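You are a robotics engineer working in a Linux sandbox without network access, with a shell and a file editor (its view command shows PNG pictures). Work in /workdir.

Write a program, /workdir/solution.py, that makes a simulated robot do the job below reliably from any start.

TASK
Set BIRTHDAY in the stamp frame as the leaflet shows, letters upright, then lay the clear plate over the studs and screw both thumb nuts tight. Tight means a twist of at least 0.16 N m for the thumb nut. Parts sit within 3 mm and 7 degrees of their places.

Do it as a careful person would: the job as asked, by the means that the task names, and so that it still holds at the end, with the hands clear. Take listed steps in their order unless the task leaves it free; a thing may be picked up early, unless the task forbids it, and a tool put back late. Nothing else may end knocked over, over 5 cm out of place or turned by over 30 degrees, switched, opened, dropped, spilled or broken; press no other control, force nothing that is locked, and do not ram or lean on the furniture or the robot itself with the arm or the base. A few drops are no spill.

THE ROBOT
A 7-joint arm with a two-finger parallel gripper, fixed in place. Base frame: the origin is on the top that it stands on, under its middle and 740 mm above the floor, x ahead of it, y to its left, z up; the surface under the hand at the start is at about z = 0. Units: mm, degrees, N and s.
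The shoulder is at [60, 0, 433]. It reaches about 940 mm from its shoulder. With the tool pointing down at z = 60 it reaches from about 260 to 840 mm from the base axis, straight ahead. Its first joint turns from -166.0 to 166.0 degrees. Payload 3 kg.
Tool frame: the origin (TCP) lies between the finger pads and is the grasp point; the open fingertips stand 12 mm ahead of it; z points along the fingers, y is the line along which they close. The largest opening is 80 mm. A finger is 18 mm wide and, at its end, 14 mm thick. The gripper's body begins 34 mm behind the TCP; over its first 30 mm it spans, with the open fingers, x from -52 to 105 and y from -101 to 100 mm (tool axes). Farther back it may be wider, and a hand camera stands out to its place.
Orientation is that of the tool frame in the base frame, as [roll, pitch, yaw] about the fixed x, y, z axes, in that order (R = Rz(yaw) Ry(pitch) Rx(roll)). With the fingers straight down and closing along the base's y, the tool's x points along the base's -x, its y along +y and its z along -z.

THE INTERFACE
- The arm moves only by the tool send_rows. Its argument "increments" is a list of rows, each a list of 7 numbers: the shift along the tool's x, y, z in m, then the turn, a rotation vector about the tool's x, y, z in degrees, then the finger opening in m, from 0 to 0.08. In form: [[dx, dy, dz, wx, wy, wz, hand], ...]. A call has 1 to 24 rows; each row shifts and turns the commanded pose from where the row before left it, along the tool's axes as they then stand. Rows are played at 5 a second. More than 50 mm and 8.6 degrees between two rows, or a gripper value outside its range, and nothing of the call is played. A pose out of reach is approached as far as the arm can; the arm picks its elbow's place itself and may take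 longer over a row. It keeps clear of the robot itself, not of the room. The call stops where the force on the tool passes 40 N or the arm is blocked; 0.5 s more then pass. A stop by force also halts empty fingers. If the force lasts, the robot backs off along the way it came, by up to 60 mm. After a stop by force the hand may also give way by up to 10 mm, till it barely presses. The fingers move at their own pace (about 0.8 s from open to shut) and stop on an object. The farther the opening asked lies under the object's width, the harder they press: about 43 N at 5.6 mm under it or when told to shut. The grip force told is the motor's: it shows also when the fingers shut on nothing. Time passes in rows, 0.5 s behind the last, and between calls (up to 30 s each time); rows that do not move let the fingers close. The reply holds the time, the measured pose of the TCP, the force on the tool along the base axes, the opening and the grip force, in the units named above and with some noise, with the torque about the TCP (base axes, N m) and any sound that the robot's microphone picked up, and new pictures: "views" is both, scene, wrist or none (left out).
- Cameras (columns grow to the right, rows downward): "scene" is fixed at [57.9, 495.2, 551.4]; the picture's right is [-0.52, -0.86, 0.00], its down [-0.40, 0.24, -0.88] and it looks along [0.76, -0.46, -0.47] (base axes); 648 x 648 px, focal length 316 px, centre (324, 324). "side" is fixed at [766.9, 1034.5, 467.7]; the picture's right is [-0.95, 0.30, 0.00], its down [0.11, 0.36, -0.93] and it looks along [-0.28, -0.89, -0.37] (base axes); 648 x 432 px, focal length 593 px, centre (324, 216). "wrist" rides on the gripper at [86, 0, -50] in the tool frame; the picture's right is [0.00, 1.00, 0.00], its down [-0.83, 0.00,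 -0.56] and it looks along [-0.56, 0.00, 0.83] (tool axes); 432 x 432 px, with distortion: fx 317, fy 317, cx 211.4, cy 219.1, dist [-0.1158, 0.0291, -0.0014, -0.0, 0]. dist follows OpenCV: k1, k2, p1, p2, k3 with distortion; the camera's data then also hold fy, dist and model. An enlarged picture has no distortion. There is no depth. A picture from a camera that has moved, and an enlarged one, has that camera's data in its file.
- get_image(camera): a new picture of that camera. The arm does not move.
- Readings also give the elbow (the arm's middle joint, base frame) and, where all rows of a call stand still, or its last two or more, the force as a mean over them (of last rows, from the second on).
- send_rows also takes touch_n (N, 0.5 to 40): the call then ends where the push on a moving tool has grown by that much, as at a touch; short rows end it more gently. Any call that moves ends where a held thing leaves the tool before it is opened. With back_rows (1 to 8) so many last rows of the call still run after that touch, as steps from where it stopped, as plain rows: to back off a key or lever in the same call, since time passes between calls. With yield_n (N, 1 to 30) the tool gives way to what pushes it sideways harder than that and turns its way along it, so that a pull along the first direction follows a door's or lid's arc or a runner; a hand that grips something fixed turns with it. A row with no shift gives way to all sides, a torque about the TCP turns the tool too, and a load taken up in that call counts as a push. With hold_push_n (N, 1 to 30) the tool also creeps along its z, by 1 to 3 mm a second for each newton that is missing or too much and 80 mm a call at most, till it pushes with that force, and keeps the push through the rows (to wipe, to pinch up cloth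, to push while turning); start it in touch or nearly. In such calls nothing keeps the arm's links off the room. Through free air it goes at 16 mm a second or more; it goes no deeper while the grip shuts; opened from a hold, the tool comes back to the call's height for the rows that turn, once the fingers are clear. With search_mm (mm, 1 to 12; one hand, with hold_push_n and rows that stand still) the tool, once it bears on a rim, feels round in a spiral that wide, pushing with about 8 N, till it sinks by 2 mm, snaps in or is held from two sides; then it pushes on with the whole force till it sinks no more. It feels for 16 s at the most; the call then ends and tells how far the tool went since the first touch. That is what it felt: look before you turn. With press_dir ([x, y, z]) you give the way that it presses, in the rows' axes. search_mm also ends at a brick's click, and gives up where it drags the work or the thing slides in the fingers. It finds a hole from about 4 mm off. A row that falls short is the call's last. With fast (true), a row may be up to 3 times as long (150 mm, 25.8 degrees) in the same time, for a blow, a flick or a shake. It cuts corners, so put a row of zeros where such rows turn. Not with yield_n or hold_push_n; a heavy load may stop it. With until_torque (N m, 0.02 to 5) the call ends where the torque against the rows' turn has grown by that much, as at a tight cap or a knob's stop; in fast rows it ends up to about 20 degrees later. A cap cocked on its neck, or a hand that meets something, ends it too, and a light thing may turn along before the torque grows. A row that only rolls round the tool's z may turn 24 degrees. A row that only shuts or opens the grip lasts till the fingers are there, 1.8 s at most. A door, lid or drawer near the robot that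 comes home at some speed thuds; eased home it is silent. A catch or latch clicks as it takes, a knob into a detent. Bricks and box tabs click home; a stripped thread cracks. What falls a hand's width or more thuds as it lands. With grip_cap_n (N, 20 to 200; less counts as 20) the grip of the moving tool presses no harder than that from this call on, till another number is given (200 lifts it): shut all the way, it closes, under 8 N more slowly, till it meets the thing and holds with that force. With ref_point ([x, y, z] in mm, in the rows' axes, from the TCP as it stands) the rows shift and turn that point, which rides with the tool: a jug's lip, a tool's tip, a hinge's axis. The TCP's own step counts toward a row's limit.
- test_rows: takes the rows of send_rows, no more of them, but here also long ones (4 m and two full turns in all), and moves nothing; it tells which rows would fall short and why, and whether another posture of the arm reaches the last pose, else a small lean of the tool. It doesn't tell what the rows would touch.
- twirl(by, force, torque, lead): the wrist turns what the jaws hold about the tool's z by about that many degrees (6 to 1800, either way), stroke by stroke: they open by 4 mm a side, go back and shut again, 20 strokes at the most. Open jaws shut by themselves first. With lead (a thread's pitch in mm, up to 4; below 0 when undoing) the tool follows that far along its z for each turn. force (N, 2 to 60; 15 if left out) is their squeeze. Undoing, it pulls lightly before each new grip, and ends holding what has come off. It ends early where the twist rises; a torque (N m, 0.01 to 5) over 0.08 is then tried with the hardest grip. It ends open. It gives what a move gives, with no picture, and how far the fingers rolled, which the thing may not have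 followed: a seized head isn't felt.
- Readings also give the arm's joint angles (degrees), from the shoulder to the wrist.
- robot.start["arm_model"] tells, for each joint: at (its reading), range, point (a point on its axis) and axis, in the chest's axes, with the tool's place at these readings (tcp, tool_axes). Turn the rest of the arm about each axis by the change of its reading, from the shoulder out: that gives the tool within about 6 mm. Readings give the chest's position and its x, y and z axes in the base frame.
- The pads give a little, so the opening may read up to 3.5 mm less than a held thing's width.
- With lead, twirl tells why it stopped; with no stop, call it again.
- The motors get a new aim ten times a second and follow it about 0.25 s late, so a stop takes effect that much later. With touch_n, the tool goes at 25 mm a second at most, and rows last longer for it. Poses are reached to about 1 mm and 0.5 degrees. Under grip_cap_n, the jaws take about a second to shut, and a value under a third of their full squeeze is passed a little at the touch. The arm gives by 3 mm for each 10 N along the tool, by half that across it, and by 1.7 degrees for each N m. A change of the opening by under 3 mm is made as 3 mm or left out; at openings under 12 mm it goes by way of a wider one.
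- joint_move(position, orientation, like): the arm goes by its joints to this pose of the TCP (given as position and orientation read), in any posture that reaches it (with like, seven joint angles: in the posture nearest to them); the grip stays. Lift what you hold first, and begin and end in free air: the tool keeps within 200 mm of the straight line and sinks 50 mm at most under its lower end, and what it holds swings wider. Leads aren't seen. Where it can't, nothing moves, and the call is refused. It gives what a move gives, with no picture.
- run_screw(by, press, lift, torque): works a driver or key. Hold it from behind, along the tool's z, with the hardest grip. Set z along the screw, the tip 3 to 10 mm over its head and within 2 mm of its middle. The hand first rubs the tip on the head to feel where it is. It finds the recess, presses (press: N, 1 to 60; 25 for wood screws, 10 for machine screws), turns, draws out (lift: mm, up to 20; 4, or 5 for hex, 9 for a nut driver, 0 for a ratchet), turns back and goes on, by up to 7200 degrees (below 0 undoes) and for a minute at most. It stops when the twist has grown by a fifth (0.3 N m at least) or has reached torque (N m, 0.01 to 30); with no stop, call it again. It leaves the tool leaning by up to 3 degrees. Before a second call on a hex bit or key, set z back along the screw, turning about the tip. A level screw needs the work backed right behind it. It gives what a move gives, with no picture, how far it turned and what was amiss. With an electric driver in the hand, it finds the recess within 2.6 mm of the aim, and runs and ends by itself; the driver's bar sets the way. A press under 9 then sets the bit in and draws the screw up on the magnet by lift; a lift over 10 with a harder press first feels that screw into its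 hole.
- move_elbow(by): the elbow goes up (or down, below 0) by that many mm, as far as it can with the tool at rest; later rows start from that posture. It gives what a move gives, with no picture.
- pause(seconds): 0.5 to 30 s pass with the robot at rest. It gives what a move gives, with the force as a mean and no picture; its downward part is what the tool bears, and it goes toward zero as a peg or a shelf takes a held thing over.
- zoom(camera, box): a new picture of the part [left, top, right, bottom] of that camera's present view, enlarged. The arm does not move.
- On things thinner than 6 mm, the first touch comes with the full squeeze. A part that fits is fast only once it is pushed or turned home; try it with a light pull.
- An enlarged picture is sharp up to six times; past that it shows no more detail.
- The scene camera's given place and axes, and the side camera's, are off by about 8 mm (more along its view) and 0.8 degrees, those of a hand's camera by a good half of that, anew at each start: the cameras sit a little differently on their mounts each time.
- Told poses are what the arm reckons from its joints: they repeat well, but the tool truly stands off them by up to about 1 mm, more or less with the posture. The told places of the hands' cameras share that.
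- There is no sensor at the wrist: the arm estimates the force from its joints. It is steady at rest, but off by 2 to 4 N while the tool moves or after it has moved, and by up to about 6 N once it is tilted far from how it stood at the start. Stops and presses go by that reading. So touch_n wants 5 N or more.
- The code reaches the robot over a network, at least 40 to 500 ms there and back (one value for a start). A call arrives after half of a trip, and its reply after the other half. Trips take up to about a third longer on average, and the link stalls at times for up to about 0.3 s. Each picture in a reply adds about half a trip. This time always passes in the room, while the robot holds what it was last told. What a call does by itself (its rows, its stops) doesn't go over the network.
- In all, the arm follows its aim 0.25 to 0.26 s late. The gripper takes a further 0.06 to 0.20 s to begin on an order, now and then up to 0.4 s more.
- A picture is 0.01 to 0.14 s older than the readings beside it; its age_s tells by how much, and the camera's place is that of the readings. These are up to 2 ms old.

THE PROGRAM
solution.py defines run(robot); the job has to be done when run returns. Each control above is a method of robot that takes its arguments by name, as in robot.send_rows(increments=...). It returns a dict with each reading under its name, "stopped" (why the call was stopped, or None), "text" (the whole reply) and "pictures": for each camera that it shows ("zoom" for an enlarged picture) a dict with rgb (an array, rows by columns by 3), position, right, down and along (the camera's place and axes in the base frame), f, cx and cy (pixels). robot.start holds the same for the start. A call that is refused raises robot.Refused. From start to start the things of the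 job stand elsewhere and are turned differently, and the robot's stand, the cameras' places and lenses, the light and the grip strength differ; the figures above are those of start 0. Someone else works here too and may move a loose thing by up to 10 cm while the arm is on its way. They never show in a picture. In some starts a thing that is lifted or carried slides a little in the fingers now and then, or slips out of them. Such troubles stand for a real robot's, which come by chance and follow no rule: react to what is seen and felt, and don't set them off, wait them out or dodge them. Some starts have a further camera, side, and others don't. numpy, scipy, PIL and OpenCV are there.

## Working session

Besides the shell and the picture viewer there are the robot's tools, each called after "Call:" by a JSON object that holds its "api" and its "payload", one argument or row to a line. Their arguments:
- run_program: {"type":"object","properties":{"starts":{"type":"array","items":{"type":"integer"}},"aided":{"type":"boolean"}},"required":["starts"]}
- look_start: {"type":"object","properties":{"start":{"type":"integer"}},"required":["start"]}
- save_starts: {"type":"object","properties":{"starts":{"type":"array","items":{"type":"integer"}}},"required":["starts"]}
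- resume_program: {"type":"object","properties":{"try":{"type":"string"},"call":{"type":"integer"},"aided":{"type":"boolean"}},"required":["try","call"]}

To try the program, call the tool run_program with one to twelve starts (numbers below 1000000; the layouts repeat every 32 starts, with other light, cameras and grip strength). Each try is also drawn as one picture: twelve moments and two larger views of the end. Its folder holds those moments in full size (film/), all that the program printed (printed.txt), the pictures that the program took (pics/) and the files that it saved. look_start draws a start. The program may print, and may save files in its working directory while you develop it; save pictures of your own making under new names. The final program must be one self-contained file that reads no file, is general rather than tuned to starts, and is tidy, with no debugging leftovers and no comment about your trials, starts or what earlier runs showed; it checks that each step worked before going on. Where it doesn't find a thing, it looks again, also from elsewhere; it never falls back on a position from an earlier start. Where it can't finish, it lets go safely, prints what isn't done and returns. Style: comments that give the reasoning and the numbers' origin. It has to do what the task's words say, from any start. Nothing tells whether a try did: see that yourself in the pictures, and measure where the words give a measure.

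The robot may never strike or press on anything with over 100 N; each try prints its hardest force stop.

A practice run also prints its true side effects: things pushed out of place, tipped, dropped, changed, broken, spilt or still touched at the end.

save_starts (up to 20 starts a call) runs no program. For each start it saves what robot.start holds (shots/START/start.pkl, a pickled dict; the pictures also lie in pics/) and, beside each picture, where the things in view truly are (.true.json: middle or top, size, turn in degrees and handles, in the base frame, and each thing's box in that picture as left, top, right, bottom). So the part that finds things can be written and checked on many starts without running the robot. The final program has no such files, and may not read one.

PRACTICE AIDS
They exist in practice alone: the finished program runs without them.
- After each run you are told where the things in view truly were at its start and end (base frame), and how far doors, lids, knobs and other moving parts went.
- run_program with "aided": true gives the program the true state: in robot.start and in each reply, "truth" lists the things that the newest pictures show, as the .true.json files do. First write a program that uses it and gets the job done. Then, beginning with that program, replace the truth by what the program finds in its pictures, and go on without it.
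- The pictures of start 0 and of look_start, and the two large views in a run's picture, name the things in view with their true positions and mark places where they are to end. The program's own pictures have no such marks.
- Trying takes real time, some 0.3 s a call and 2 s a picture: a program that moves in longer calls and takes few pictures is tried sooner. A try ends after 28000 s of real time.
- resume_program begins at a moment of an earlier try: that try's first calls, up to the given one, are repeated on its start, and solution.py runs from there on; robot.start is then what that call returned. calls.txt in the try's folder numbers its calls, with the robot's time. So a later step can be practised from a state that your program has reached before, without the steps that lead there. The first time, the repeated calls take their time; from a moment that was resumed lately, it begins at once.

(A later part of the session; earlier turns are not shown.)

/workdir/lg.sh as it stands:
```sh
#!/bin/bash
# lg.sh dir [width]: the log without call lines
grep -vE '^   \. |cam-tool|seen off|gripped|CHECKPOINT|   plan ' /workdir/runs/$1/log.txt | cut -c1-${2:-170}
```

```bash
cd /workdir && cat src/j_handle.py && sed -n 1,298p src/d_parts.py | sed -n '150,298p'
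```

```text
# ---------------------------------------------------------------- picking up and putting down
def holds(arm, grip):
    """The pads give, so that the opening reads up to 3.5 mm less than the width. No part of a peg or
    a nut is thinner than 9 mm."""
    return arm.gap > (9 if grip.rough else grip.width) - 4


def pick(bench, part, move):
    """Grips the part and lifts it a little."""
    arm, start, width = bench.arm, move.start, move.grasp.width
    part.failed.append(start.tool)  # till it has worked
    bench.travel(shifted(start.tool, part.hover * UP), start.opening)
    # Someone may have moved it while the arm was on its way.
    bench.put(part, bench.confirm(part))
    if part.T is None:
        raise Trouble('the %s is not where it was' % part.name)
    T = min((part.T @ flat(0, 0, 0, turn) for turn in part.turns), key=lambda T: norm(turn_between(T, start.place.T)))
    dbg('   seen off', T[:3, 3] - start.place.T[:3, 3], turn_between(start.place.T, T))
    if norm(T[:3, 3] - start.place.T[:3, 3]) > 5 or norm(turn_between(T, start.place.T)) > 8:
        raise Trouble('the %s has moved' % part.name)
    tool = T @ move.grasp.tool
    # From 22 mm up the fingertips still clear the part.
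    if not arm.trim(shifted(tool, 22 * UP), 0.4):
        raise Trouble('the hand met something over the ' + part.name)
    depth = arm.T[2, 3] - tool[2, 3]
    short = depth - arm.feel_down(depth, 8, (depth - 2, depth))
    if short > 3:
        bench.put(part, None)
        raise Trouble('the fingers met something %.0f mm short of the %s' % (short, part.name))
    arm.grip(0, grip_cap_n=part.squeeze)
    bench.put(part, None)
    if not holds(arm, move.grasp) or arm.gap > width + 2:
        raise Trouble('the fingers closed to %.1f mm on the %s' % (arm.gap, part.name))
    # Closing, the pads centre the part and square it; the rest stays as it was seen.
    nominal = inv(move.grasp.tool)
    off = inv(arm.T) @ T @ move.grasp.tool
    part.held = pose(off[:3, 3] * (1, 0, 1), rot('y', turn_between(np.eye(4), off)[1])) @ nominal
    part.grip, part.origin, bench.load = move.grasp, T, part
    dbg('   gripped', part.name, 'off', off[:3, 3], turn_between(np.eye(4), off), 'gap', arm.gap)
    if not arm.rise(15):
        raise Trouble('the %s did not come up: %s' % (part.name, arm.stop))
    part.failed.clear()


def has_slid(bench):
    """Looks how the part sits in the fingers now, and notes it."""
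    arm, part = bench.arm, bench.load
    if not holds(arm, part.grip):
        raise Trouble('the %s has left the fingers' % part.name)
    if part is bench.frame or part.grip.rough:
        return False    # it finds its place by feel
    view = arm.zoom(apply(arm.T @ part.held, part.points), 9)
    held, met = part.fit_held(view, arm.T, part.held) if view else (part.held, 0.0)
    middle = apply(part.held, part.bodies[0].mean(0))
    shift, ray = apply(held, part.bodies[0].mean(0)) - middle, unit(middle - CAMERA)
    pivot = turn_between(np.eye(4), held @ inv(part.held))[1]
    # The picture is good to 0.3 mm across its ray and 1.5 mm along it, and to a degree or two.
    slid = met > 0.6 and (abs(np.cross(ray, shift)[1]) > 1.1 or abs(shift @ ray) > 4 or abs(pivot) > part.steady)
    dbg('   held', part.name, 'across %.2f y %.2f ray %.2f pivot %.1f met %.2f' % (np.cross(ray, shift)[1], shift[1], shift @ ray, pivot, met), 'SLID' if slid else '')
    keep('held%d' % arm.robot.n, (part.name, view and plain(view), arm.T, part.held, held, arm.gap))
    if slid:
        part.held = shifted(held, -np.clip(shift @ ray, -part.vague, part.vague) * ray - (0, shift[1], 0))
    # The pads centre the part, so what shows beside their middle is the camera's own error.
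    if met > 0.75 and abs(shift[1]) < 1.8:
        arm.mount = shifted(arm.mount, -shift[1] * arm.camera[1, :3])
    return slid


def stance_as_held(bench, places):
    part = bench.load
    return Planner(bench.room, part, [part.grip._replace(tool=inv(part.held))]).stance(0, places)


def carry(bench, end, places, height):
    """Brings the held part over its place. If it slides on the way, the stance is chosen anew."""
    for _ in range(4):
        bench.travel(shifted(end.place.T @ inv(bench.load.held), height * UP))
        if not has_slid(bench):
            return end
        end = stance_as_held(bench, places)
        if end is None:
            break
    raise Trouble('the %s has slid too far in the fingers' % bench.load.name)


def let_go(bench, opening):
    arm, part = bench.arm, bench.load
    part.last = apply(arm.T @ part.held, part.middle)
    arm.grip(opening)
    bench.load = None


def put_down(bench, end):
    """Sets the held part on the table."""
    arm, part = bench.arm, bench.load
    bench.travel(shifted(end.place.T @ inv(part.held), 45 * UP))
    has_slid(bench)
    tool = end.place.T @ inv(part.held)
    if not arm.straight(shifted(tool, 8 * UP), 12, 1):
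        raise Trouble('the %s met something on its way down' % part.name)
    arm.feel_down(arm.T[2, 3] - tool[2, 3] + 0.7, 6, (0, 10))
    let_go(bench, end.opening)
    # A part that was or is upset, or may have turned or dropped, has to be looked at anew.
    unsure = part.upset or part.grip.rough or end.place.cost or tilt_of(end.place.T) > 1
    bench.put(part, None if unsure else end.place.T)
    arm.rise(30)


def set_aside(bench, part):
    """Stands the part in a free place. Returns whether there was a way to."""
    planner = Planner(bench.room, part)
    for at in bench.free_spots(part):
        move = planner.cheapest(planner.here, sum(planner.stages(at)[0], []))
        if move:
            pick(bench, part, move)
            put_down(bench, move.end)
            return True
    return False


def drag_free(bench, planner):
    """If the plate is hemmed in on the table, slides it into the open with the shut fingertips
    pressed on its top, or first clears a nut out of that way. Returns whether it did either."""
    arm, part = bench.arm, bench.plate
    if part.last[2] > 14:
        return False
    move = planner.cheapest(planner.here, planner.here)
    if move and move.start.cost < 2 and len(part.failed) < 2:
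        return False
    poses = planner.slide(6) or planner.slide(0)
    if not poses:
        nuts = sorted((nut for nut in bench.nuts if nut.T is not None), key=lambda nut: bench.room.away(nut.last, part.name))
        return bool(nuts and planner.slide(0, [nut.name for nut in nuts])) and set_aside(bench, nuts[0])
    dbg('DRAG', part.name, poses[0][:3, 3], (poses[-1] - poses[0])[:3, 3], len(poses))
    bench.travel(shifted(poses[0], 25 * UP), 0)
    bench.put(part, None)
    part.failed.clear()
    arm.feel_down(arm.T[2, 3] - part.last[2] - 8, 6, (22, 99))
    if not arm.stop:
        raise Trouble('the fingertips did not meet the ' + part.name)
    for leg in np.array_split(poses[1:], len(poses) // 20 + 1):
        if not arm.play([at_height(T, arm.aim[2, 3]) for T in leg], hold_push_n=6, touch_n=18):
            break
        arm.aim = at_height(arm.aim, arm.T[2, 3])
    part.last += (arm.T - poses[0])[:3, 3] * (1, 1, 0)
    arm.rise(40)
    return True


def fetch(bench, part, goals):
    """Gets the part into the fingers with a grasp that suits one of the goals. Returns the stance there."""
    for attempt in range(8):
        bench.find(part)
        planner = Planner(bench.room, part)
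        if part is bench.plate and attempt < 5 and drag_free(bench, planner):
            continue
        spots = bench.free_spots(part)
        move, final = planner.plan(goals, spots)
        # The room's boxes are generous, and the fingers stop at a touch: so at last the part is
        # tried where they nearly fit.
        for by, at in itertools.product((3, 6, 9), spots[:1]):
            move = move or Planner(bench.room.shrunk(by), part).staged(goals, at)[1]
        if move is None:
            bench.put(part, None)   # it may have been seen wrongly
            raise Trouble('the %s cannot be gripped where it is' % part.name)
        dbg('MOVE', part.name, 'final' if final else 'stage', 'cost %.1f' % move.cost, 'width', move.grasp.width, 'ROUGH' * move.grasp.rough,
            'tool in part', move.grasp.tool[:3, 3], 'lean %d %d' % (tilt_of(move.start.tool), tilt_of(move.end.tool)),
            'start %.1f end %.1f place %.1f' % (move.start.cost, move.end.cost, move.end.place.cost), 'cpu %d' % _time.process_time())
        pick(bench, part, move)
        if final:
            return move.end
        put_down(bench, move.end)
    raise Trouble('the %s did not stay as it was put down' % part.name)


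def resting_places(bench, part):
    """Lists of places to put the held part down at, the best first."""
    if part is bench.plate and not part.upset and bench.room.away(part.origin[:3, 3] * (1, 1, 0), 'board') < 1:
        yield [Place(0, part.origin)]   # on its rests it is easiest to take again
    T, spots = bench.arm.T @ part.held, bench.free_spots(part)
    for at in spots:
        upright, lying = Planner(bench.room, part).stages(at)
        yield from (sum(upright, []), sum(lying, []), as_it_lies(part, T, at))
    # Where the fingertips reach under it, they meet the table first, and it drops the last bit.
    for lift, at in itertools.product((4, 8), spots):
        yield as_it_lies(part, T, at, lift)


def recover(bench):
    """Frees the hand after a mishap: what it still holds is put down."""
    arm, part = bench.arm, bench.load
    if part and not holds(arm, part.grip):
        part.last = np.array([*arm.T[:2, 3], 15.0])
        bench.load = part = None
    if not part:
        arm.grip(max(arm.opening, arm.gap + 6 * (arm.opening == 0)))
    arm.rise(max(100 - arm.T[2, 3], 10))
    if not part:
        return
    for places in resting_places(bench, part):
        end = stance_as_held(bench, places)
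        if end:
            return put_down(bench, end)
    raise Trouble('the %s cannot be put down as it is held' % part.name)


def insist(bench, step, *arguments):
    """Tries a step again after a mishap, from what is then seen. Two searches in vain end it."""
    troubles = []
    while len(troubles) < 8 and sum(isinstance(trouble, Lost) for trouble in troubles) < 2:
        try:
            if troubles:
                recover(bench)
            return step(bench, *arguments)
        except (Trouble, ValueError) as trouble:    # a fit to a picture that shows too little may raise the latter
            dbg('TROUBLE', trouble, '' if isinstance(trouble, Trouble) else _tb.format_exc())
            troubles.append(trouble)
    raise troubles[-1]
def peg_edges(view, T, creases=True):
    """The edges of a peg's head and stem that the camera sees. They are rounded, so that those
    between two seen faces, the creases, are less exact than its outline."""
    eye = apply(inv(T), view.eye)
    boxes = [(body.min(0) + 0.05, body.max(0) - 0.05) for body in (HEAD, STEM)]
    rows = []
    for (low, high), other in zip(boxes, boxes[::-1]):
        for along, (i, j) in enumerate(((1, 2), (2, 0), (0, 1))):
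            for a, b in itertools.product((-1, 1), repeat=2):
                points = np.tile(low, (8, 1))
                points[:, along] = np.linspace(low[along] + 1.2, high[along] - 1.2, 8)
                points[:, i], points[:, j] = (high if a > 0 else low)[i], (high if b > 0 else low)[j]
                faces = int(a * (eye - points[0])[i] > 0) + int(b * (eye - points[0])[j] > 0)
                if faces == 0 or faces == 2 and not creases:
                    continue
                ray = eye - points + 1e-6
                ends = np.sort([(other[0] - 0.3 - points) / ray, (other[1] + 0.3 - points) / ray], 0)
                covered = np.maximum(ends[0].max(1), 0) < ends[1].min(1)
                rows += [(p, np.eye(3)[along], np.cross(np.eye(3)[along], eye - p) / 100) for p in points[~covered]]
    return np.array(rows)


def nut_edges(view, T):
    """The rims and sides of the nut's head, boss and bore that the camera sees."""
    eye = apply(inv(T), view.eye)
    near = RING @ eye > 12
    if eye[2] < -5:
        return np.vstack([circle_edges(NUT_RIM, -10), circle_edges(NUT_BORE, -14, -1), circle_edges(7, -14),
                          circle_edges(NUT_RIM)[near]])
    aside = unit(np.cross(UP, eye))
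    boss = np.vstack([circle_edges(7, -14)[near], [(7 * side * aside - z * UP, UP, side * aside)
                                                   for side in (-1, 1) for z in np.arange(10.5, 13.6, 0.5)]])
    # The head hides the points whose rays pass its lower face.
    passing = boss[:, 0] + (eye - boss[:, 0]) * (-10 - boss[:, 0, 2:]) / (eye[2] - boss[:, 0, 2:])
    # Seen from less than 12 degrees above, the bore is too thin a slit.
    bore = circle_edges(NUT_BORE, 0, -1)[:len(RING) * (unit(eye)[2] > 0.2)]
    return np.vstack([circle_edges(NUT_RIM), bore, circle_edges(NUT_RIM, -10)[near], boss[norm(passing[:, :2], axis=1) > 12.5]])


def upright_nut(view, near, slack):
    """The pose of an upright nut within `slack` mm of `near`, or None. It is found by its dark
    bore, since glare can bleach the brass."""
    step = 0.5
    level = pose(near)
    image, shown = view.flatten(level, (slack + 12, slack + 12), step, np.log(red_image(view) + 12))
    if not shown.any():
        return None

    def paint(x, y):
        r = np.hypot(x, y) * step
        return np.where(r < 10, -1.0 * (r < NUT_BORE), np.nan)

    for score, column, row, _ in pattern_matches(image, shown, (paint, int(11 / step)), [0], 3):
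        if score > 0.5:
            T = level @ pose(((column - len(image) // 2) * step, (row - len(image) // 2) * step, 0))
            T, met = fit_edges(view, view.colours(), T, nut_edges(view, T), [0, 1, 2], (2.0, 1.2, 0.7), faint=0.008)
            if met > 0.8:
                return T
    return None


def plate_image(view):
    """Darker where green outweighs red and blue. It does by 10 % on the plate, in light and shade
    alike, by 3 % on the table, and not at all on wood and on the holder."""
    red, green, blue = cv2.split(view.colours())
    return 120 - 300 * np.clip((green - (red + blue) / 2) / (green + 12), 0, 0.12)


def slab_edges(view, T, edges, thickness):
    """A slab's outline, from the edges of its top: the sides that face the camera end at their foot."""
    eye, edges = apply(inv(T), view.eye), edges.copy()
    edges[(((eye - edges[:, 0]) * edges[:, 2]).sum(1) > 0) == (eye[2] > 0), 0, 2] = -thickness
    return edges


PLATE_EDGES = np.vstack([rectangle_edges(0, 200, 30, spacing=2.5)]
                        + [circle_edges(PLATE_HOLE, 0, -1, x)[::2] for x in (-STUD_X, STUD_X)])


def fit_plate(views, guesses, free, reaches):
    """The best fit of the plate's outline from these first guesses, and the share of it that is met."""
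    images = [plate_image(view) for view in views]

    def fit(T):
        for reach in reaches:
            T, met = fit_views([(view, image, slab_edges(view, T, PLATE_EDGES, 6)) for view, image in zip(views, images)],
                               T, free, (reach,), True, 0.003)
        return T, met

    return max(map(fit, guesses), key=lambda answer: answer[1])


def lengthwise(T, most, step):
    """Guesses along the plate's length, which only its ends and holes tell."""
    return [T @ pose((x, 0, 0)) for x in sorted(range(-most, most + 1, step), key=abs)]


def match_plate(view, near, slack, least):
    """The rough pose of the plate, lying level within `slack` mm of the point `near`, or None."""
    step, rim = 2.0, 10.0
    image, shown = view.flatten(pose(near - 3 * UP), (slack + 115, slack + 115), step, -plate_image(view) / 100)
    if not shown.any():
        return None

    def paint(x, y):
        out = np.maximum(abs(x) * step - 100, abs(y) * step - 15)
        return np.where(out < rim, 1.0 * (out < 0), np.nan)

    score, column, row, angle = pattern_matches(image, shown, (paint, int(115 / step)), range(0, 180, 3), 1)[0]
    return pose(near) @ flat((column - len(image) // 2) * step, (row - len(image) // 2) * step, 0, angle) if score > least else None


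def green_share(view, T):
    """How much of a plate at T shows its green. Half does at least, but none of the frame or the
    board, whose edges may fit its outline as well."""
    image, shown = view.flatten(T @ pose(-3 * UP), (96, 12), 2, plate_image(view))
    return (image[shown] < 102).sum() / max(shown.sum(), 1)


def locate_plate(views, rough, tops):
    """The plate's pose from views from several sides, or None. `tops` are the heights at which it
    can lie level."""
    if not views:
        return None
    matches = {view: T for view in views for T in [match_plate(view, rough[:3, 3], 60, 0.3)] if T is not None}
    guesses = [rough] + [shifted(T, view.on_level(view.project(T[:3, 3]), top) - T[:3, 3])
                         for view, T in matches.items() for top in (6, 26, 47)]
    if len(matches) > 1:
        first = guesses[1][:3, 0]
        a, b = (triangulate(matches, [view.project(apply(T, (x * np.sign(T[:3, 0] @ first), 0, 0)))
                                      for view, T in matches.items()]) for x in (-100, 100))
        along, across = unit(b - a), unit(np.cross(UP, b - a))
        guesses.append(pose((a + b) / 2, np.column_stack([along, across, np.cross(along, across)])))
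    # Its outline tells its place to 1 mm and its slope to half a degree, but its roll about its
    # length only to 10 degrees. So it counts as level wherever its height allows that.
    unrolled = [0, 1, 2, 4, 5]
    T, _ = fit_plate(views, guesses, unrolled, (12.0, 8.0, 4.0, 2.0))
    T, _ = fit_plate(views, lengthwise(T, 72, 8), unrolled, (5.0, 2.5, 1.5))
    top = min(tops, key=lambda z: abs(z - T[2, 3]))
    if abs(T[2, 3] - top) < 2.5 and abs(T[2, 0]) < 0.02:
        T, _ = fit_plate(views, [flat(*T[:2, 3], top, yaw_of(T))], LEVEL, (2.5, 1.5))
    else:
        rolled = [T @ pose(-3 * UP, rot('x', roll)) @ pose(3 * UP) for roll in (0, -20, 20, -50, 50, 90)]
        T, _ = fit_plate(views, rolled, ALL, (6.0, 3.0, 1.5))
    # From this far the views disagree by a millimetre, so each one judges the fit by itself.
    met = np.mean([fit_plate([view], [T], [0, 1, 2, 5], (2.5, 1.2))[1] for view in views])
    green = np.mean([green_share(view, T) for view in views])
    dbg('   plate', T[:3, 3], 'yaw %.1f tilt %.1f green %.2f met %.2f' % (yaw_of(T), tilt_of(T), green, met), len(matches))
    return T if met > 0.62 and green > 0.3 and apply(T, PLATE)[:, 2].min() > -5 else None
```

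```bash
cd /workdir && ./lg.sh 058_start76 220 | tail -70; ls runs/058_start76/pics | tail -30
```

```text
RESTORED 057_start76/ck357.pkl
MOVE plate final cost 1.8 width 30  tool in part [25.52  0.    2.98] lean 4 5 start 0.1 end 0.2 place 0.0 cpu 1
   plate as known [-0.17  0.41  0.  ] met 0.99
   held plate across -0.06 y -0.12 ray -0.09 pivot 0.3 met 0.86 
   frame at 0 [0.05 0.1  0.  ] -0.14 met 0.91
TROUBLE forced 
   held plate across 0.08 y 0.01 ray 0.09 pivot 0.1 met 0.89 
MOVE plate final cost 1.8 width 30  tool in part [25.52  0.    2.98] lean 4 5 start 0.1 end 0.2 place 0.0 cpu 2
   plate as known [ 0.56 -0.08  0.  ] met 1.00
   held plate across 0.31 y -0.03 ray 0.21 pivot 0.3 met 0.88 
   frame at 0 [ 0.05 -0.09  0.  ] -0.17 met 0.91
TROUBLE forced 
   held plate across 0.34 y -0.01 ray 0.38 pivot 0.1 met 0.88 
   plate [ 321.41 -322.23    6.  ] yaw 135.0 tilt 0.0 green 0.74 met 0.88 3
found plate [ 321.41 -322.23    6.  ] 135.03831968541053 0.0
MOVE plate final cost 3.3 width 30  tool in part [45.  0.  7.] lean 0 0 start 0.5 end 0.0 place 0.0 cpu 8
   plate as known [-35.12  35.3    0.  ] met 0.86
TROUBLE the plate has moved 
MOVE plate final cost 3.3 width 30  tool in part [45.  0.  7.] lean 0 0 start 0.5 end 0.0 place 0.0 cpu 10
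   plate as known [-31.54  31.07   0.  ] met 0.87
TROUBLE the plate has moved 
DRAG plate [ 254.76 -255.86   18.  ] [16.  0.  0.] 5
   plate [ 327.78 -322.14    6.  ] yaw 134.7 tilt 0.0 green 0.91 met 0.91 3
found plate [ 327.78 -322.14    6.  ] 134.67071025792163 0.0
MOVE plate final cost 3.3 width 30  tool in part [45.  0.  7.] lean 0 0 start 0.5 end 0.0 place 0.0 cpu 17
   plate as known [-34.52  35.55   0.  ] met 0.84
TROUBLE the plate has moved 
MOVE plate final cost 3.3 width 30  tool in part [45.  0.  7.] lean 0 0 start 0.5 end 0.0 place 0.0 cpu 19
   plate as known [-30.64  30.73   0.  ] met 0.86
TROUBLE the plate has moved 
DRAG plate [ 262.62 -255.86   18.  ] [16.  0.  0.] 5
   plate [  55.54 -274.76   12.11] yaw 135.1 tilt 21.0 green 0.00 met 0.47 3
   plate [ 330.38 -320.91    6.  ] yaw 134.5 tilt 0.0 green 0.86 met 0.91 3
found plate [ 330.38 -320.91    6.  ] 134.4589179089548 8.537736462515939e-07
MOVE plate final cost 3.3 width 30  tool in part [45.  0.  7.] lean 0 0 start 0.5 end 0.0 place 0.0 cpu 30
   plate as known [-34.46  35.23   0.  ] met 0.88
TROUBLE the plate has moved 
MOVE plate final cost 3.3 width 30  tool in part [45.  0.  7.] lean 0 0 start 0.5 end 0.0 place 0.0 cpu 32
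   plate as known [-30.61  30.98   0.  ] met 0.84
TROUBLE the plate has moved 
Traceback (most recent call last):
  File "solution.py", line 2905, in _dev
    try: f(Spy(robot))
         ~^^^^^^^^^^^^
  File "solution.py", line 2940, in _go
    try: insist(b,lay_plate); print('plate laid')
         ~~~~~~^^^^^^^^^^^^^
  File "solution.py", line 2446, in insist
    raise troubles[-1]
  File "solution.py", line 2442, in insist
    return step(bench, *arguments)
  File "solution.py", line 2563, in lay_plate
    end = carry(bench, fetch(bench, plate, goals), goals, 30)
                       ~~~~~^^^^^^^^^^^^^^^^^^^^^
  File "solution.py", line 2397, in fetch
    pick(bench, part, move)
    ~~~~^^^^^^^^^^^^^^^^^^^
  File "solution.py", line 2248, in pick
    raise Trouble('the %s has moved' % part.name)
<run_path>.Trouble: the plate has moved

real time 280 cpu 32
484_zoom.json
484_zoom.png
487_zoom.json
487_zoom.png
492_zoom.json
492_zoom.png
495_zoom.json
495_zoom.png
500_zoom.json
500_zoom.png
510_wrist.json
510_wrist.png
513_zoom.json
513_zoom.png
517_zoom.json
517_zoom.png
521_zoom.json
521_zoom.png
525_wrist.json
525_wrist.png
528_zoom.json
528_zoom.png
533_zoom.json
533_zoom.png
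537_zoom.json
537_zoom.png
541_zoom.json
541_zoom.png
546_zoom.json
546_zoom.png
```

```bash
cd /workdir && ls runs/058_start76/pics | grep png | head -40 | tr '\n' ' '; python - <<'E'
import cv2, numpy as np
ims=[cv2.resize(cv2.imread(f'runs/058_start76/pics/{n}_zoom.png'),(600,600)) for n in (541,546)]
cv2.imwrite('pics/a.png',np.hstack(ims))
E
```

```text
405_zoom.png 409_zoom.png 417_zoom.png 418_zoom.png 422_zoom.png 430_zoom.png 440_zoom.png 441_zoom.png 445_zoom.png 453_wrist.png 456_zoom.png 459_zoom.png 463_zoom.png 466_zoom.png 472_zoom.png 481_wrist.png 484_zoom.png 487_zoom.png 492_zoom.png 495_zoom.png 500_zoom.png 510_wrist.png 513_zoom.png 517_zoom.png 521_zoom.png 525_wrist.png 528_zoom.png 533_zoom.png 537_zoom.png 541_zoom.png 546_zoom.png 
```

View /workdir/pics/a.png

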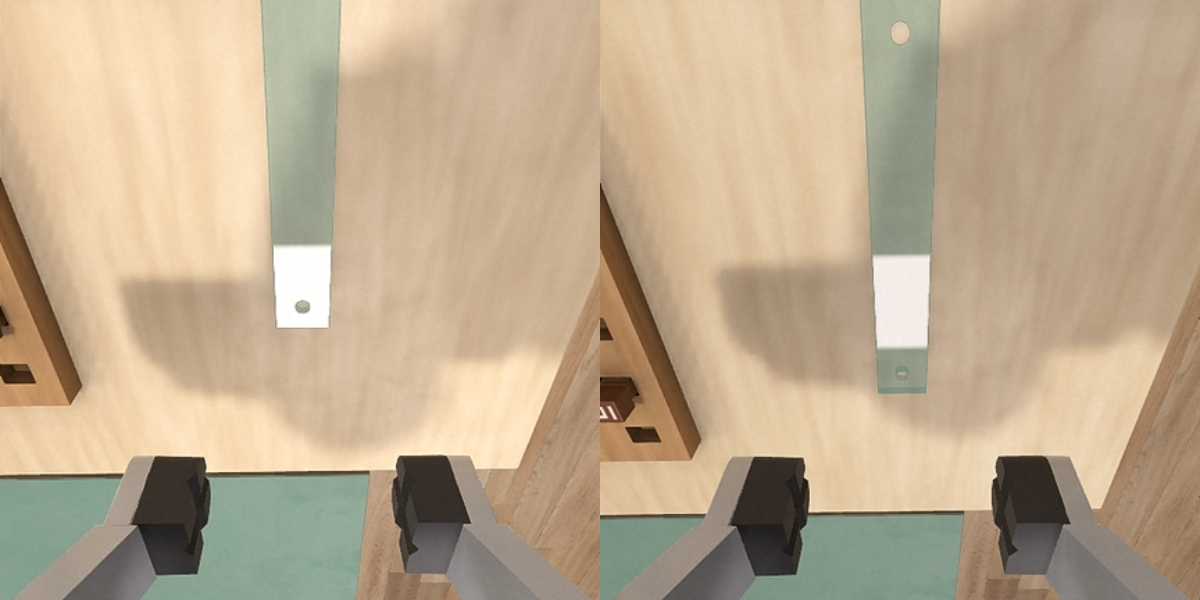

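```bash
cd /workdir && python - <<'E'
import cv2, numpy as np
for n,pts in ((541,[(300,280),(300,100),(100,150),(450,250),(520,400)]),(546,[(300,300),(300,150),(100,150),(450,250),(520,400),(300,385)])):
    im=cv2.resize(cv2.imread(f'runs/058_start76/pics/{n}_zoom.png'),(600,600))[...,::-1]
    print(n,[im[y-3:y+4,x-3:x+4].reshape(-1,3).mean(0).round().tolist() for x,y in pts])
E
sed -n 1,273p src/a_base.py | sed -n '20,273p'; cat /tmp/pl4.py; cat /tmp/hp.py
```

```text
541 [[255.0, 255.0, 254.0], [174.0, 181.0, 158.0], [246.0, 219.0, 182.0], [203.0, 176.0, 147.0], [253.0, 225.0, 187.0]]
546 [[245.0, 236.0, 233.0], [141.0, 146.0, 128.0], [225.0, 200.0, 166.0], [184.0, 160.0, 134.0], [231.0, 205.0, 169.0], [146.0, 156.0, 137.0]]
HOLDER_RIM, POCKET_DEPTH = 22.0, 10.0
SOCKET_SIZE = (13.0, 17.0)
SOCKET_X = (np.arange(8) - 3.5) * 17.0
STUD_X = 86.5
# Heights above the frame's top: of its collars and studs, and of the tops of the mounted parts.
COLLAR_TOP, STUD_TOP = 12.2, 26.7
PEG_TOP, PLATE_TOP, NUT_TOP = 12.5, COLLAR_TOP + 6, COLLAR_TOP + 20
PEG_HEIGHT = 33.0

UP = np.array([0.0, 0.0, 1.0])
# Sets of motions that a fit may change: shifts along x, y, z are 0 to 2, turns about them 3 to 5.
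ALL, LEVEL, UPRIGHT = [0, 1, 2, 3, 4, 5], [0, 1, 5], [0, 1, 2, 5]


class Trouble(Exception):
    """A step didn't work; the message tells what was seen or felt."""


class Lost(Trouble):
    """A search of the whole work area didn't find a part."""


# ---------------------------------------------------------------- poses
def pose(at=(0, 0, 0), turn=None):
    T = np.eye(4)
    T[:3, 3] = at
    if turn is not None:
        T[:3, :3] = turn
    return T


def rotvec(vector):
    return cv2.Rodrigues(np.radians(np.array(vector, float)))[0]


def rot(axis, angle):
    return rotvec(np.eye(3)['xyz'.index(axis)] * angle)


def turn_between(A, B):
    """The rotation vector from A to B, in A's axes."""
    return Rotation.from_matrix(A[:3, :3].T @ B[:3, :3]).as_rotvec(degrees=True)


def flat(x, y, z, yaw):
    return pose((x, y, z), rot('z', yaw))


def yaw_of(T):
    return np.degrees(np.arctan2(T[1, 0], T[0, 0]))


def shifted(T, by):
    return pose(T[:3, 3] + by, T[:3, :3])


def at_height(T, z):
    return pose((*T[:2, 3], z), T[:3, :3])


def tilt_of(T):
    """The angle between a pose's z and the vertical, up or down."""
    return np.degrees(np.arccos(min(abs(T[2, 2]), 1.0)))


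def apply(T, points):
    return np.asarray(points, float) @ T[:3, :3].T + T[:3, 3]


inv = np.linalg.inv
norm = np.linalg.norm


def unit(v):
    return v / np.maximum(norm(v, axis=-1, keepdims=True), 1e-9)


def wrap(angle, low=-180.0):
    return (angle - low) % 360.0 + low


def corners(low, high):
    return np.array(list(itertools.product(*zip(low, high))), float)


# ---------------------------------------------------------------- pictures
class View:
    """A picture and its camera. `mount` corrects the camera's told pose, in its own axes."""

    def __init__(self, picture, mount=None):
        self.rgb = np.ascontiguousarray(picture['rgb'])
        axes = np.column_stack([picture[k] for k in ('right', 'down', 'along')])
        self.told = pose(picture['position'], Rotation.from_matrix(axes).as_matrix())
        self.T = self.told if mount is None else self.told @ mount
        self.f = picture['f']
        # The told centre counts from a pixel's corner; arrays count from its middle.
        self.centre = np.array([picture['cx'], picture['cy']]) - 0.5
        self.k1, self.k2 = picture.get('dist', (0, 0))[:2]
        self.size = np.array(self.rgb.shape[1::-1])
        self.hidden = np.zeros(self.rgb.shape[:2], np.uint8)   # where the fingers are
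        self.gain = np.ones(3)                                 # takes out the colour cast

    @property
    def eye(self):
        return self.T[:3, 3]

    def colours(self):
        """The picture without its colour cast and grain."""
        return cv2.GaussianBlur((self.rgb * self.gain).astype(np.float32), (0, 0), 0.8) + 1

    def project(self, points, T=None):
        T = self.T if T is None else T
        q = (np.asarray(points, float) - T[:3, 3]) @ T[:3, :3]
        xy = q[..., :2] / np.maximum(q[..., 2:], 1.0)
        if self.k1:
            r2 = np.minimum((xy ** 2).sum(-1, keepdims=True), 2.0)
            xy = xy * (1 + self.k1 * r2 + self.k2 * r2 ** 2)
        return xy * self.f + self.centre

    def rays(self, pixels):
        seen = xy = (np.asarray(pixels, float) - self.centre) / self.f
        for _ in range(8 if self.k1 else 0):
            r2 = (xy ** 2).sum(-1, keepdims=True)
            xy = seen / (1 + self.k1 * r2 + self.k2 * r2 ** 2)
        return np.concatenate([xy, np.ones_like(xy[..., :1])], -1) @ self.T[:3, :3].T

    def on_level(self, pixels, z):
        ray = self.rays(pixels)
        return self.eye + ray * (z - self.eye[2]) / np.minimum(ray[..., 2:], -1e-3)

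    def scale(self, point):
        """Pixels per mm at that point."""
        return self.f / max((point - self.eye) @ self.T[:3, 2], 1.0)

    def shows(self, pixels, border=2):
        inside = ((pixels >= border) & (pixels <= self.size - 1 - border)).all(-1)
        at = np.clip(np.round(pixels), 0, self.size - 1).astype(int)
        return inside & (self.hidden[at[..., 1], at[..., 0]] == 0)

    def box_round(self, points, margin, T=None):
        """The square to enlarge for these points and `margin` mm round them, or None."""
        T = self.T if T is None else T
        points = np.atleast_2d(points)
        pixels = self.project(points, T)
        spare = margin * self.f / max(np.mean((points - T[:3, 3]) @ T[:3, 2]), 30)
        low, high = (np.clip(p, 0, self.size) for p in (pixels.min(0) - spare, pixels.max(0) + spare))
        if (high - low).min() < 8:
            return None
        # An enlargement is sharp up to six times.
        half = np.clip((high - low).max(), self.size.max() / 6, self.size.min()) / 2
        middle = np.clip((low + high) / 2, half, self.size - half)
        return [int(round(v)) for v in (*(middle - half), *(middle + half))]

    def outline(self, points):
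        """Mask of the convex body with these corners."""
        mask = np.zeros_like(self.hidden)
        pixels = np.clip(self.project(points), -5000, 5000)
        cv2.fillConvexPoly(mask, cv2.convexHull(np.round(pixels * 8).astype(np.int32)), 1, shift=3)
        return mask

    def flatten(self, T, half, step, image=None):
        """The plane z = 0 of T as a map, rows along its y and columns along its x, with the
        mask of what the picture shows of it."""
        image = self.rgb if image is None else image
        x, y = (np.arange(-round(h / step), round(h / step) + 1) * step for h in half)
        grid = np.stack(np.broadcast_arrays(x[None, :], y[:, None], 0.0), -1)
        pixels = self.project(apply(T, grid)).astype(np.float32)
        blur = 0.4 * step * self.scale(T[:3, 3])
        if 0.6 < blur < 6:
            image = cv2.GaussianBlur(image, (0, 0), blur)
        return (cv2.remap(image, pixels, None, cv2.INTER_LINEAR, borderMode=cv2.BORDER_REPLICATE),
                self.shows(pixels, 0))


def edge_offsets(view, image, points, tangents, outward, reach, signed):
    """Looks across model edges, `reach` mm either way, for the sharpest step in `image`.

    With `signed`, only steps that get brighter going outward count. Returns which points found
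    one, where it lies, the pixel normals and the slopes as a share of the brightness there."""
    at = view.project(points)
    along = unit(view.project(points + 0.1 * tangents) - at)
    normal = along[:, ::-1] * (1, -1)
    normal *= np.where(((view.project(points + 0.1 * outward) - at) * normal).sum(1) < 0, -1, 1)[:, None]
    span = max(2.5, reach * view.scale(points.mean(0)))
    steps = np.arange(-np.ceil(span * 2) - 2, np.ceil(span * 2) + 3) / 2
    line = at[:, None] + steps[None, :, None] * normal[:, None]
    # Five parallel lines are averaged against the grain of the picture.
    wide = (line[None] + np.arange(-2, 3)[:, None, None, None] * along[None, :, None]).astype(np.float32)
    values = np.mean([cv2.remap(image, w, None, cv2.INTER_LINEAR, borderMode=cv2.BORDER_REPLICATE)
                      for w in wide], 0).reshape(len(at), len(steps), -1)
    slope = np.gradient(cv2.GaussianBlur(values, (7, 1), 1.4).reshape(values.shape), axis=1) * 2
    slope = slope[..., 0] if signed else norm(slope, axis=2)
    # Of two like steps the nearer one wins.
    best = (slope * (1 - 0.4 * (steps / steps[-1]) ** 2))[:, 2:-2].argmax(1) + 2
    rows = np.arange(len(at))
    for _ in range(2):
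        best = np.clip(best + np.sign(slope[rows, best + 1] - slope[rows, best - 1]).astype(int)
                       * (np.maximum(slope[rows, best + 1], slope[rows, best - 1]) > slope[rows, best]),
                       1, len(steps) - 2)
    before, peak, after = (slope[rows, best + k] for k in (-1, 0, 1))
    shift = steps[best] + np.clip(0.25 * (after - before) / np.maximum(2 * peak - before - after, 1e-6), -0.5, 0.5)
    found = at + shift[:, None] * normal
    ok = (peak >= np.maximum(before, after)) & (peak > 0) & view.shows(at, 4) & view.shows(found, 4)
    return ok, found, normal, peak / (values[rows, best].mean(1) + 12)


def placed_edges(T, edges):
    return apply(T, edges[:, 0]), edges[:, 1] @ T[:3, :3].T, edges[:, 2] @ T[:3, :3].T


def moved(T, x):
    """The pose after a shift x[:3] and a turn x[3:], both along its own axes."""
    return T @ pose(x[:3], rotvec(x[3:]))


def fit_views(sights, T, free, reaches, signed=False, faint=0.015):
    """Moves a model until its edges lie on steps in the pictures.

    A sight is a view, its image and the edges that it shows, as rows of point, tangent and outward
    normal. `free` lists which of the six motions of moved() may change. Returns the pose and the
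    share of the shown edges that were met."""
    met = 0.0
    for reach in reaches:
        steps, shown = [], 0
        for view, image, edges in sights:
            points, tangents, outward = placed_edges(T, edges)
            ok, found, normal, strength = edge_offsets(view, image, points, tangents, outward, reach, signed)
            ok &= strength > faint
            shown += view.shows(view.project(points), 4).sum()
            if ok.sum() >= 12:
                steps.append((view, edges[ok, 0], found[ok], normal[ok], view.scale(points[ok].mean(0))))
        if not steps:
            return T, 0.0

        def misses(values):
            tried = moved(T, np.eye(6)[:, free] @ values)
            # The faint pull towards the guess settles motions that the edges leave open.
            return np.concatenate([((view.project(apply(tried, points)) - found) * normal).sum(1) / scale
                                   for view, points, found, normal, scale in steps] + [0.01 * values])

        fit = least_squares(misses, np.zeros(len(free)), loss='cauchy', f_scale=0.3 * reach, max_nfev=12)
        T = moved(T, np.eye(6)[:, free] @ fit.x)
        # An edge is met within 0.35 mm or a pixel; several views agree to some 0.6 mm only.
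        met = (abs(fit.fun[:-len(free)]) < max(0.35 if len(sights) == 1 else 0.6, 1 / steps[0][-1])).sum() / shown
    return T, met


def fit_edges(view, image, T, edges, *arguments, **options):
    return fit_views([(view, image, edges)], T, *arguments, **options)


def red_image(view):
    """The red channel, in which wood is brightest against holes, ink and the black holder."""
    return view.rgb[..., 0].astype(np.float32)
from dv import *
import multiprocessing as mp, dv, time
out=[]
def dbg(*a): out.append(a)
dv.dbg=dbg
def one(r):
    f,t,_,_=r; views,rough,_=load(f); views=[unplain(v) for v in views]; out.clear(); t0=time.time()
    return f,t,locate_plate(views,rough,[6,24,47,54,61]+[15]*int(11<t[0][2]<13)),(out[-1] if out else None),time.time()-t0
if __name__=='__main__':
    R=mp.Pool(2).map(one,load('/tmp/pl1.pkl')+load('/tmp/pl8.pkl')); n=0
    for f,t,L,o,dt in R:
        level=min(t[2],180-t[2])<1
        if L is not None and level and tilt_of(L)<.01 and norm(apply(L,(0,0,-3))-t[0])<2.2: n+=1; continue
        print(f[5:-4],'z',t[0][2],'tilt',t[2],'none' if L is None else 'err %s slope %.1f roll %.1f'%(apply(L,(0,0,-3))-t[0],np.degrees(np.arcsin(L[2,0])),np.degrees(np.arcsin(L[2,1]))),o and (round(o[1][2],1),o[2:]))
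    print(n,'good; time',np.mean([r[4] for r in R]),'met',np.sort([float(r[3][2].split()[-1]) for r in R if r[3]])[:12],'dz',np.sort([r[3][1][2]-r[1][0][2]-3 for r in R if r[3] and r[1][2] in(0,180)])[[0,1,2,-4,-3,-2,-1]])
from dv import *
import os
P=Plate('plate'); n=0; rows=[]
for d in sorted(glob.glob('runs/0[3-5]*/log.txt')):
    L=open(d).read().split('\n'); d=d[:-7]
    for i,l in enumerate(L):
        if 'held plate' in l:
            k=int(L[i-1].split()[1])
            if not os.path.exists(d+'held%d.pkl'%k): continue
            name,v,tool,h0,h1,gap=load(d+'held%d.pkl'%k)
            if not v: continue
            v=unplain(v); h2,met=P.fit_held(v,tool,h0); n+=1
            a,b=inv(h0)@h1,inv(h0)@h2; rows.append([*b[:3,3],*turn_between(h0,h2),met])
            if norm(b[:3,3])>1.1 or norm(turn_between(h0,h2))>1.2 or met<0.7 or 'SLID' in l:
                print(d[5:],k,'x %.0f'%inv(h0)[0,3],'old',a[:3,3].round(1),turn_between(h0,h1).round(1),'new',b[:3,3].round(1),turn_between(h0,h2).round(1),'%.2f'%met, 'SLID' in l)
rows=np.array(rows); print(n,np.median(rows,0),np.percentile(abs(rows),85,axis=0))
```

```bash
cd /workdir && grep -n "DRAG" runs/058_start76/log.txt; awk 'f&&c++<12; /DRAG/&&!g{f=1;g=1}' runs/058_start76/log.txt | cut -c1-260; sed -n 1,358p src/b_arm.py | sed -n '60,260p'
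```

```text
93:DRAG plate [ 254.76 -255.86   18.  ] [16.  0.  0.] 5
131:DRAG plate [ 262.62 -255.86   18.  ] [16.  0.  0.] 5
   . 424 send_ 16  t687.8 p[253.9, -254.8, 41.5] o[-180.0, 0.1, 45.3] F[1.5, -1.9, 0.8] Mz0.03 g0.0/32.1 q[-57, 36, 8, 158, 20, -15, 64]  
   . 425 send_ 14 {'touch_n': 6} t690.6 p[254.7, -255.6, 17.9] o[179.9, 0.1, 45.3] F[-0.1, -2.9, 1.1] Mz-0.12 g0.0/31.5 q[-58, 41, 9, 155, 19, -18, 64] stopped in row 11: the force on the tool changed by as much as was asked; the commanded pose now lies on the
   . 426 send_ 4 {'hold_push_n': 6, 'touch_n': 18} t692.0 p[262.9, -255.2, 17.9] o[180.0, 0.0, 45.2] F[-1.2, -3.8, 1.7] Mz-0.12 g0.0/0.1 q[-56, 41, 9, 154, 20, -17, 64] stopped in row 4: the force on the tool passed its limit at 40 N (the readings are from aft
   . 427 send_ 3  t693.3 p[262.7, -254.7, 58.4] o[180.0, 0.0, 45.2] F[-0.3, -0.8, -1.6] Mz-0.23 g0.0/0.1 q[-55, 32, 8, 159, 22, -12, 64]  ['stops so far: 1, the hardest at 40 N']
   . 428 send_ 16  t697.2 p[255.8, -246.3, 225.4] o[179.9, -10.1, 128.7] F[0.7, -0.6, -2.7] Mz-0.23 g0.0/0.1 q[-45, -9, -6, 164, -1, 35, 1]  ['stops so far: 1, the hardest at 40 N']
   . 429 pause 0 {'seconds': 0.5} t698.3 p[255.8, -246.3, 225.2] o[179.9, -10.2, 128.6] F[0.7, -0.6, -2.6] Mz-0.24 g0.0/0.1 q[-45, -9, -6, 164, -1, 35, 1]  ['stops so far: 1, the hardest at 40 N']
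   . 430 get_image
   . 431 send_ 4  t700.6 p[238.9, -254.4, 231.8] o[-179.9, -19.8, 125.3] F[1.3, -1.1, -2.0] Mz-0.22 g0.0/0.1 q[-47, -6, -7, 158, -1, 47, 1]  ['stops so far: 1, the hardest at 40 N']
   . 432 pause 0 {'seconds': 0.5} t701.8 p[239.0, -254.3, 231.8] o[-179.9, -19.8, 125.3] F[1.3, -1.1, -2.0] Mz-0.22 g0.0/0.0 q[-47, -6, -7, 158, -1, 47, 1]  ['stops so far: 1, the hardest at 40 N']
   . 433 zoom
   . 434 send_ 17  t706.2 p[206.5, -286.7, 225.2] o[169.9, 0.0, -144.9] F[0.8, -0.8, -1.0] Mz-0.04 g0.0/0.0 q[-43, -9, -20, 163, -8, 35, -91]  ['stops so far: 1, the hardest at 40 N']
   . 435 pause 0 {'seconds': 0.5} t707.4 p[206.5, -286.8, 225.2] o[169.9, -0.1, -145.0] F[0.7, -0.8, -1.1] Mz-0.03 g0.0/0.1 q[-43, -9, -20, 163, -8, 35, -91]  ['stops so far: 1, the hardest at 40 N']

    def corner(a, b, opposite):
        return np.degrees(np.arccos((a * a + b * b - opposite * opposite) / (2 * a * b)))

    # The elbow stands 82.5 mm aside, so the links' lines are 14.6 and 12.1 degrees off their axes.
    shoulder = np.degrees(np.arctan2(radius(wrist), wrist[2] - SHOULDER[2])) - corner(UPPER_ARM, span, FOREARM) - 14.6
    elbow = 206.7 - corner(UPPER_ARM, FOREARM, span)
    outward = np.degrees(np.arctan2(T[:3, 2] @ rot('z', azimuth(wrist))[:, 0], -T[2, 2]))
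    return [azimuth(wrist), shoulder, 0.0, elbow, 0.0, 180 - outward - shoulder - elbow, lean_and_roll(T)[1]]


def plain_pose(T):
    """A pose near that one in which all joints are far from their stops."""
    return pose(within(T[:3, 3], 420, 600), hand(azimuth(T[:3, 3])))


def linkage(model, angles):
    """How the tool is moved when the joints turn from the arm model's readings to these."""
    T = pose(SHOULDER * UP)     # the model's axes are the chest's
    for angle, at, point, axis in zip(angles, model['at'], np.array(model['point']), np.array(model['axis'])):
        T = T @ pose(point, rotvec(axis * (angle - at))) @ pose(-point)
    return T @ pose(-SHOULDER * UP)


def reserve(T):
    """How many mm the arm is from being fully stretched or folded, or from its own column. A degree
    to the stop of the wrist's bend (-33 degrees, less a reserve) counts as 3 mm."""
    span = norm(wrist_of(T) - SHOULDER)
    if span > 450:
        return ARM_SPAN[1] - span
    # The robot keeps the fingers 180 mm, the camera 160 and the hand's ends 105 from the column's axis.
    near = [radius(p) for p in apply(T, [(0, 0, 0), CAMERA, (0, -101, -35), (0, 101, -35)])] - np.array([180, 165, 110, 110])
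    return min(span - ARM_SPAN[0], 3 * (nominal_joints(T)[5] + 28), *near)


def line(A, B, step, angle=6.0):
    """Poses on the straight way from A to B, at most `step` mm and `angle` degrees apart."""
    turn, way = turn_between(A, B), B[:3, 3] - A[:3, 3]
    n = int(max(1, np.ceil(norm(way) / step), np.ceil(norm(turn) / angle)))
    return [pose(A[:3, 3] + way * k / n, A[:3, :3] @ rotvec(turn * k / n)) for k in range(1, n + 1)]


def reachable(T, spare=0.0):
    """The pose, moved along the radius as little as it takes to bring it within reach."""
    for _ in range(40):
        if reserve(T) >= spare:
            break
        at = T[:3, 3]
        T = pose(polar(radius(at) + (-6 if radius(at) > 500 else 6), azimuth(at), at[2]), T[:3, :3])
    return T


def sweep(A, B):
    """Poses from A to B: on the straight line, but round the base, within reach, and with the
    last joint kept off the gap in its range."""
    def coordinates(T):
        lean, roll = lean_and_roll(T)
        return np.array([*T[:3, 3], roll, *(rot('z', -azimuth(T[:3, 3])) @ lean)])

    a, b = coordinates(A), coordinates(B)
    length = norm((b - a)[:2])
    t = np.linspace(0, 1, 101)
    c = a + (b - a) * t[:, None]
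    # The hand is 100 mm wide a side, and the stand reaches 80 mm beyond the first joint's axis.
    least = np.minimum(300, np.minimum(radius(a) + 0.6 * length * t, radius(b) + 0.6 * length * (1 - t)))
    angle = np.array([azimuth(p) for p in c])
    at = np.array([polar(max(radius(p), r), q, p[2]) for p, r, q in zip(c, least, angle)])
    if abs(angle[-1] - angle[0]) > 120:
        angle = np.linspace(angle[0], angle[-1], len(t))
        at = np.array([polar(radius(p), q, p[2]) for p, q in zip(at, angle)])
    # A row may hold 50 mm and 8.6 degrees.
    turn = abs(np.diff(angle - c[:, 3])) + norm(np.diff(c[:, 4:], axis=0), axis=1) \
        + abs(np.diff(angle)) * np.radians(norm(c[1:, 4:], axis=1))
    cost = np.r_[0, np.cumsum(np.maximum(norm(np.diff(at, axis=0), axis=1) / 44, turn / 8) + 1e-6)]
    # Start and end are eased; the middle is then 1.2 times as fast as the mean.
    n = int(np.ceil(1.2 * cost[-1]))
    k = np.arange(1, n) / n
    table = np.column_stack([at, angle, c[:, 3:]])
    poses = []
    for done in cost[-1] * (k - 0.2 * np.sin(2 * np.pi * k) / (2 * np.pi)):
        row = [np.interp(done, cost, column) for column in table.T]
        poses.append(reachable(pose(row[:3], rotvec(rot('z', row[3]) @ row[5:]) @ hand(row[3] - row[4]))))
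    return poses + [B]


def finger_corners(gap, side, grow=0.0):
    """One finger as two convex bodies in the tool's axes: its tip, and the shank that spreads."""
    y = gap / 2
    tip = corners((-9 - grow, y - grow, -7), (9 + grow, y + 14 + grow, 12 + grow))
    shank = np.vstack([corners((-9 - grow, y + 5 - grow, -5), (9 + grow, y + 14 + grow, -5)),
                       corners((-11 - grow, y + 8 - grow, -37), (11 + grow, y + 26 + grow, -22))])
    return [body * (1, side, 1) for body in (tip, shank)]


class Arm:
    """Sends rows, keeps track of the commanded pose, and takes the hand camera's pictures."""

    def __init__(self, robot):
        self.robot = robot
        self.mount = np.eye(4)
        self.gain = np.ones(3)
        self.opening = 80.0
        self.note(robot.start)
        self.aim = self.T
        self.blank = View(robot.start['pictures']['wrist'])
        self.camera = pose(CAMERA, (inv(self.T) @ self.blank.told)[:3, :3])     # as told, in the tool's axes

    def note(self, reply):
        self.reply = reply
        self.T = pose(reply['position'], Rotation.from_euler('xyz', reply['orientation'], degrees=True).as_matrix())
        self.gap = reply['finger_gap']
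        self.stop = reply['stopped']
        self.settled = False

    def rows(self, poses):
        """The rows to these poses, and the pose they end at. The robot rounds a row to 0.1 mm and
        0.01 degrees, so each row makes up for the rounding of those before it."""
        rows, last = [], self.aim
        for T in poses:
            shift, turn = np.round((inv(last) @ T)[:3, 3], 1), np.round(turn_between(last, T), 2)
            rows.append([float(v) for v in (*shift / 1000, *turn, self.opening / 1000)])
            last = moved(last, np.r_[shift, turn])
        return rows, last

    def play(self, poses, opening=None, **options):
        """Goes through the poses. Returns False where the robot stopped on the way."""
        if opening is not None:
            self.opening = float(np.clip(opening, 0, 80))
        limits = np.array([49.0, 8.5]) * (3 if options.get('fast') else 1)
        poses = [T for A, B in zip([self.aim] + poses, poses) for T in line(A, B, *limits)]
        calls = int(np.ceil(len(poses) / 24))
        for part in np.array_split(np.arange(len(poses)), calls):
            rows, self.aim = self.rows([poses[i] for i in part])
            self.note(self.robot.send_rows(increments=rows, **options))
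            if not self.stop and any(key.startswith('out of reach') for key in self.reply):
                self.stop = OUT_OF_REACH
            if self.stop:
                self.aim = self.T
                return False
        return True

    def straight(self, T, step=20.0, rest=0, **options):
        return self.play(line(self.aim, T, step) + [T] * rest, **options)

    def follow(self, poses, opening=None):
        """A long way through free air."""
        for part in np.array_split(np.arange(len(poses)), int(np.ceil(len(poses) / 24))):
            if not self.play([poses[i] for i in part], opening):
                return False
            self.straighten()
        return True

    def go(self, T, way, height, opening=None):
        """Goes to the pose by the poses that way() gives from where the hand is. Where the arm's
        posture bars them or leaves no room to turn, it is changed `height` mm up."""
        arrived = self.follow(way(), opening)
        if self.twisted if arrived else self.stop == OUT_OF_REACH:
            dbg('UNTWIST', self.reply['joint angles'])
            self.untwist(T, height)
            arrived = self.follow(way(), opening)
        return arrived

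    def swing(self, T, rest=1):
        return self.go(T, lambda: sweep(self.aim, T) + [T] * rest, HIGH)

    def rise(self, by, **options):
        return self.straight(shifted(self.aim, by * UP), 15, **options)

    def trim(self, T, tolerance=0.2):
        """Goes to the pose and takes out the millimetre or so that the joints' friction leaves."""
        if not self.straight(T, 10, 1):
            return False
        for _ in range(3):
            miss = T[:3, 3] - self.T[:3, 3]
            if norm(miss) < tolerance and norm(turn_between(T, self.T)) < 2 * tolerance:
                break
            if norm(miss) > 4:
                self.stop = 'it stays %.0f mm off its aim' % norm(miss)
                self.aim = self.T
                return False
            aim = pose(self.aim[:3, 3] + 0.8 * miss, self.aim[:3, :3] @ rotvec(0.8 * turn_between(self.T, T)))
            if not self.play([aim, aim]):
                return False
        return True

    def feel_down(self, depth, touch=7.0, slow=()):
        """Goes down till the hand or its load touches. Between the two depths `slow` it creeps,
        since a stop takes effect 0.25 s late. Returns how far it went."""
        start, done, poses = self.T[2, 3], 0.0, []
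        while done < depth:
            done = min(depth, done + (1.2 if slow and slow[0] - 3 < done < slow[1] else 4.0))
            poses.append(shifted(self.aim, -done * UP))
        self.play(poses, touch_n=touch)
        return start - self.T[2, 3]

    def straighten(self):
        """Turns of the hand drag the elbow sideways, till joints end at their stops."""
        if abs(self.reply['joint angles'][2]) > 38:
            self.note(self.robot.move_elbow(by=80))

    @property
```

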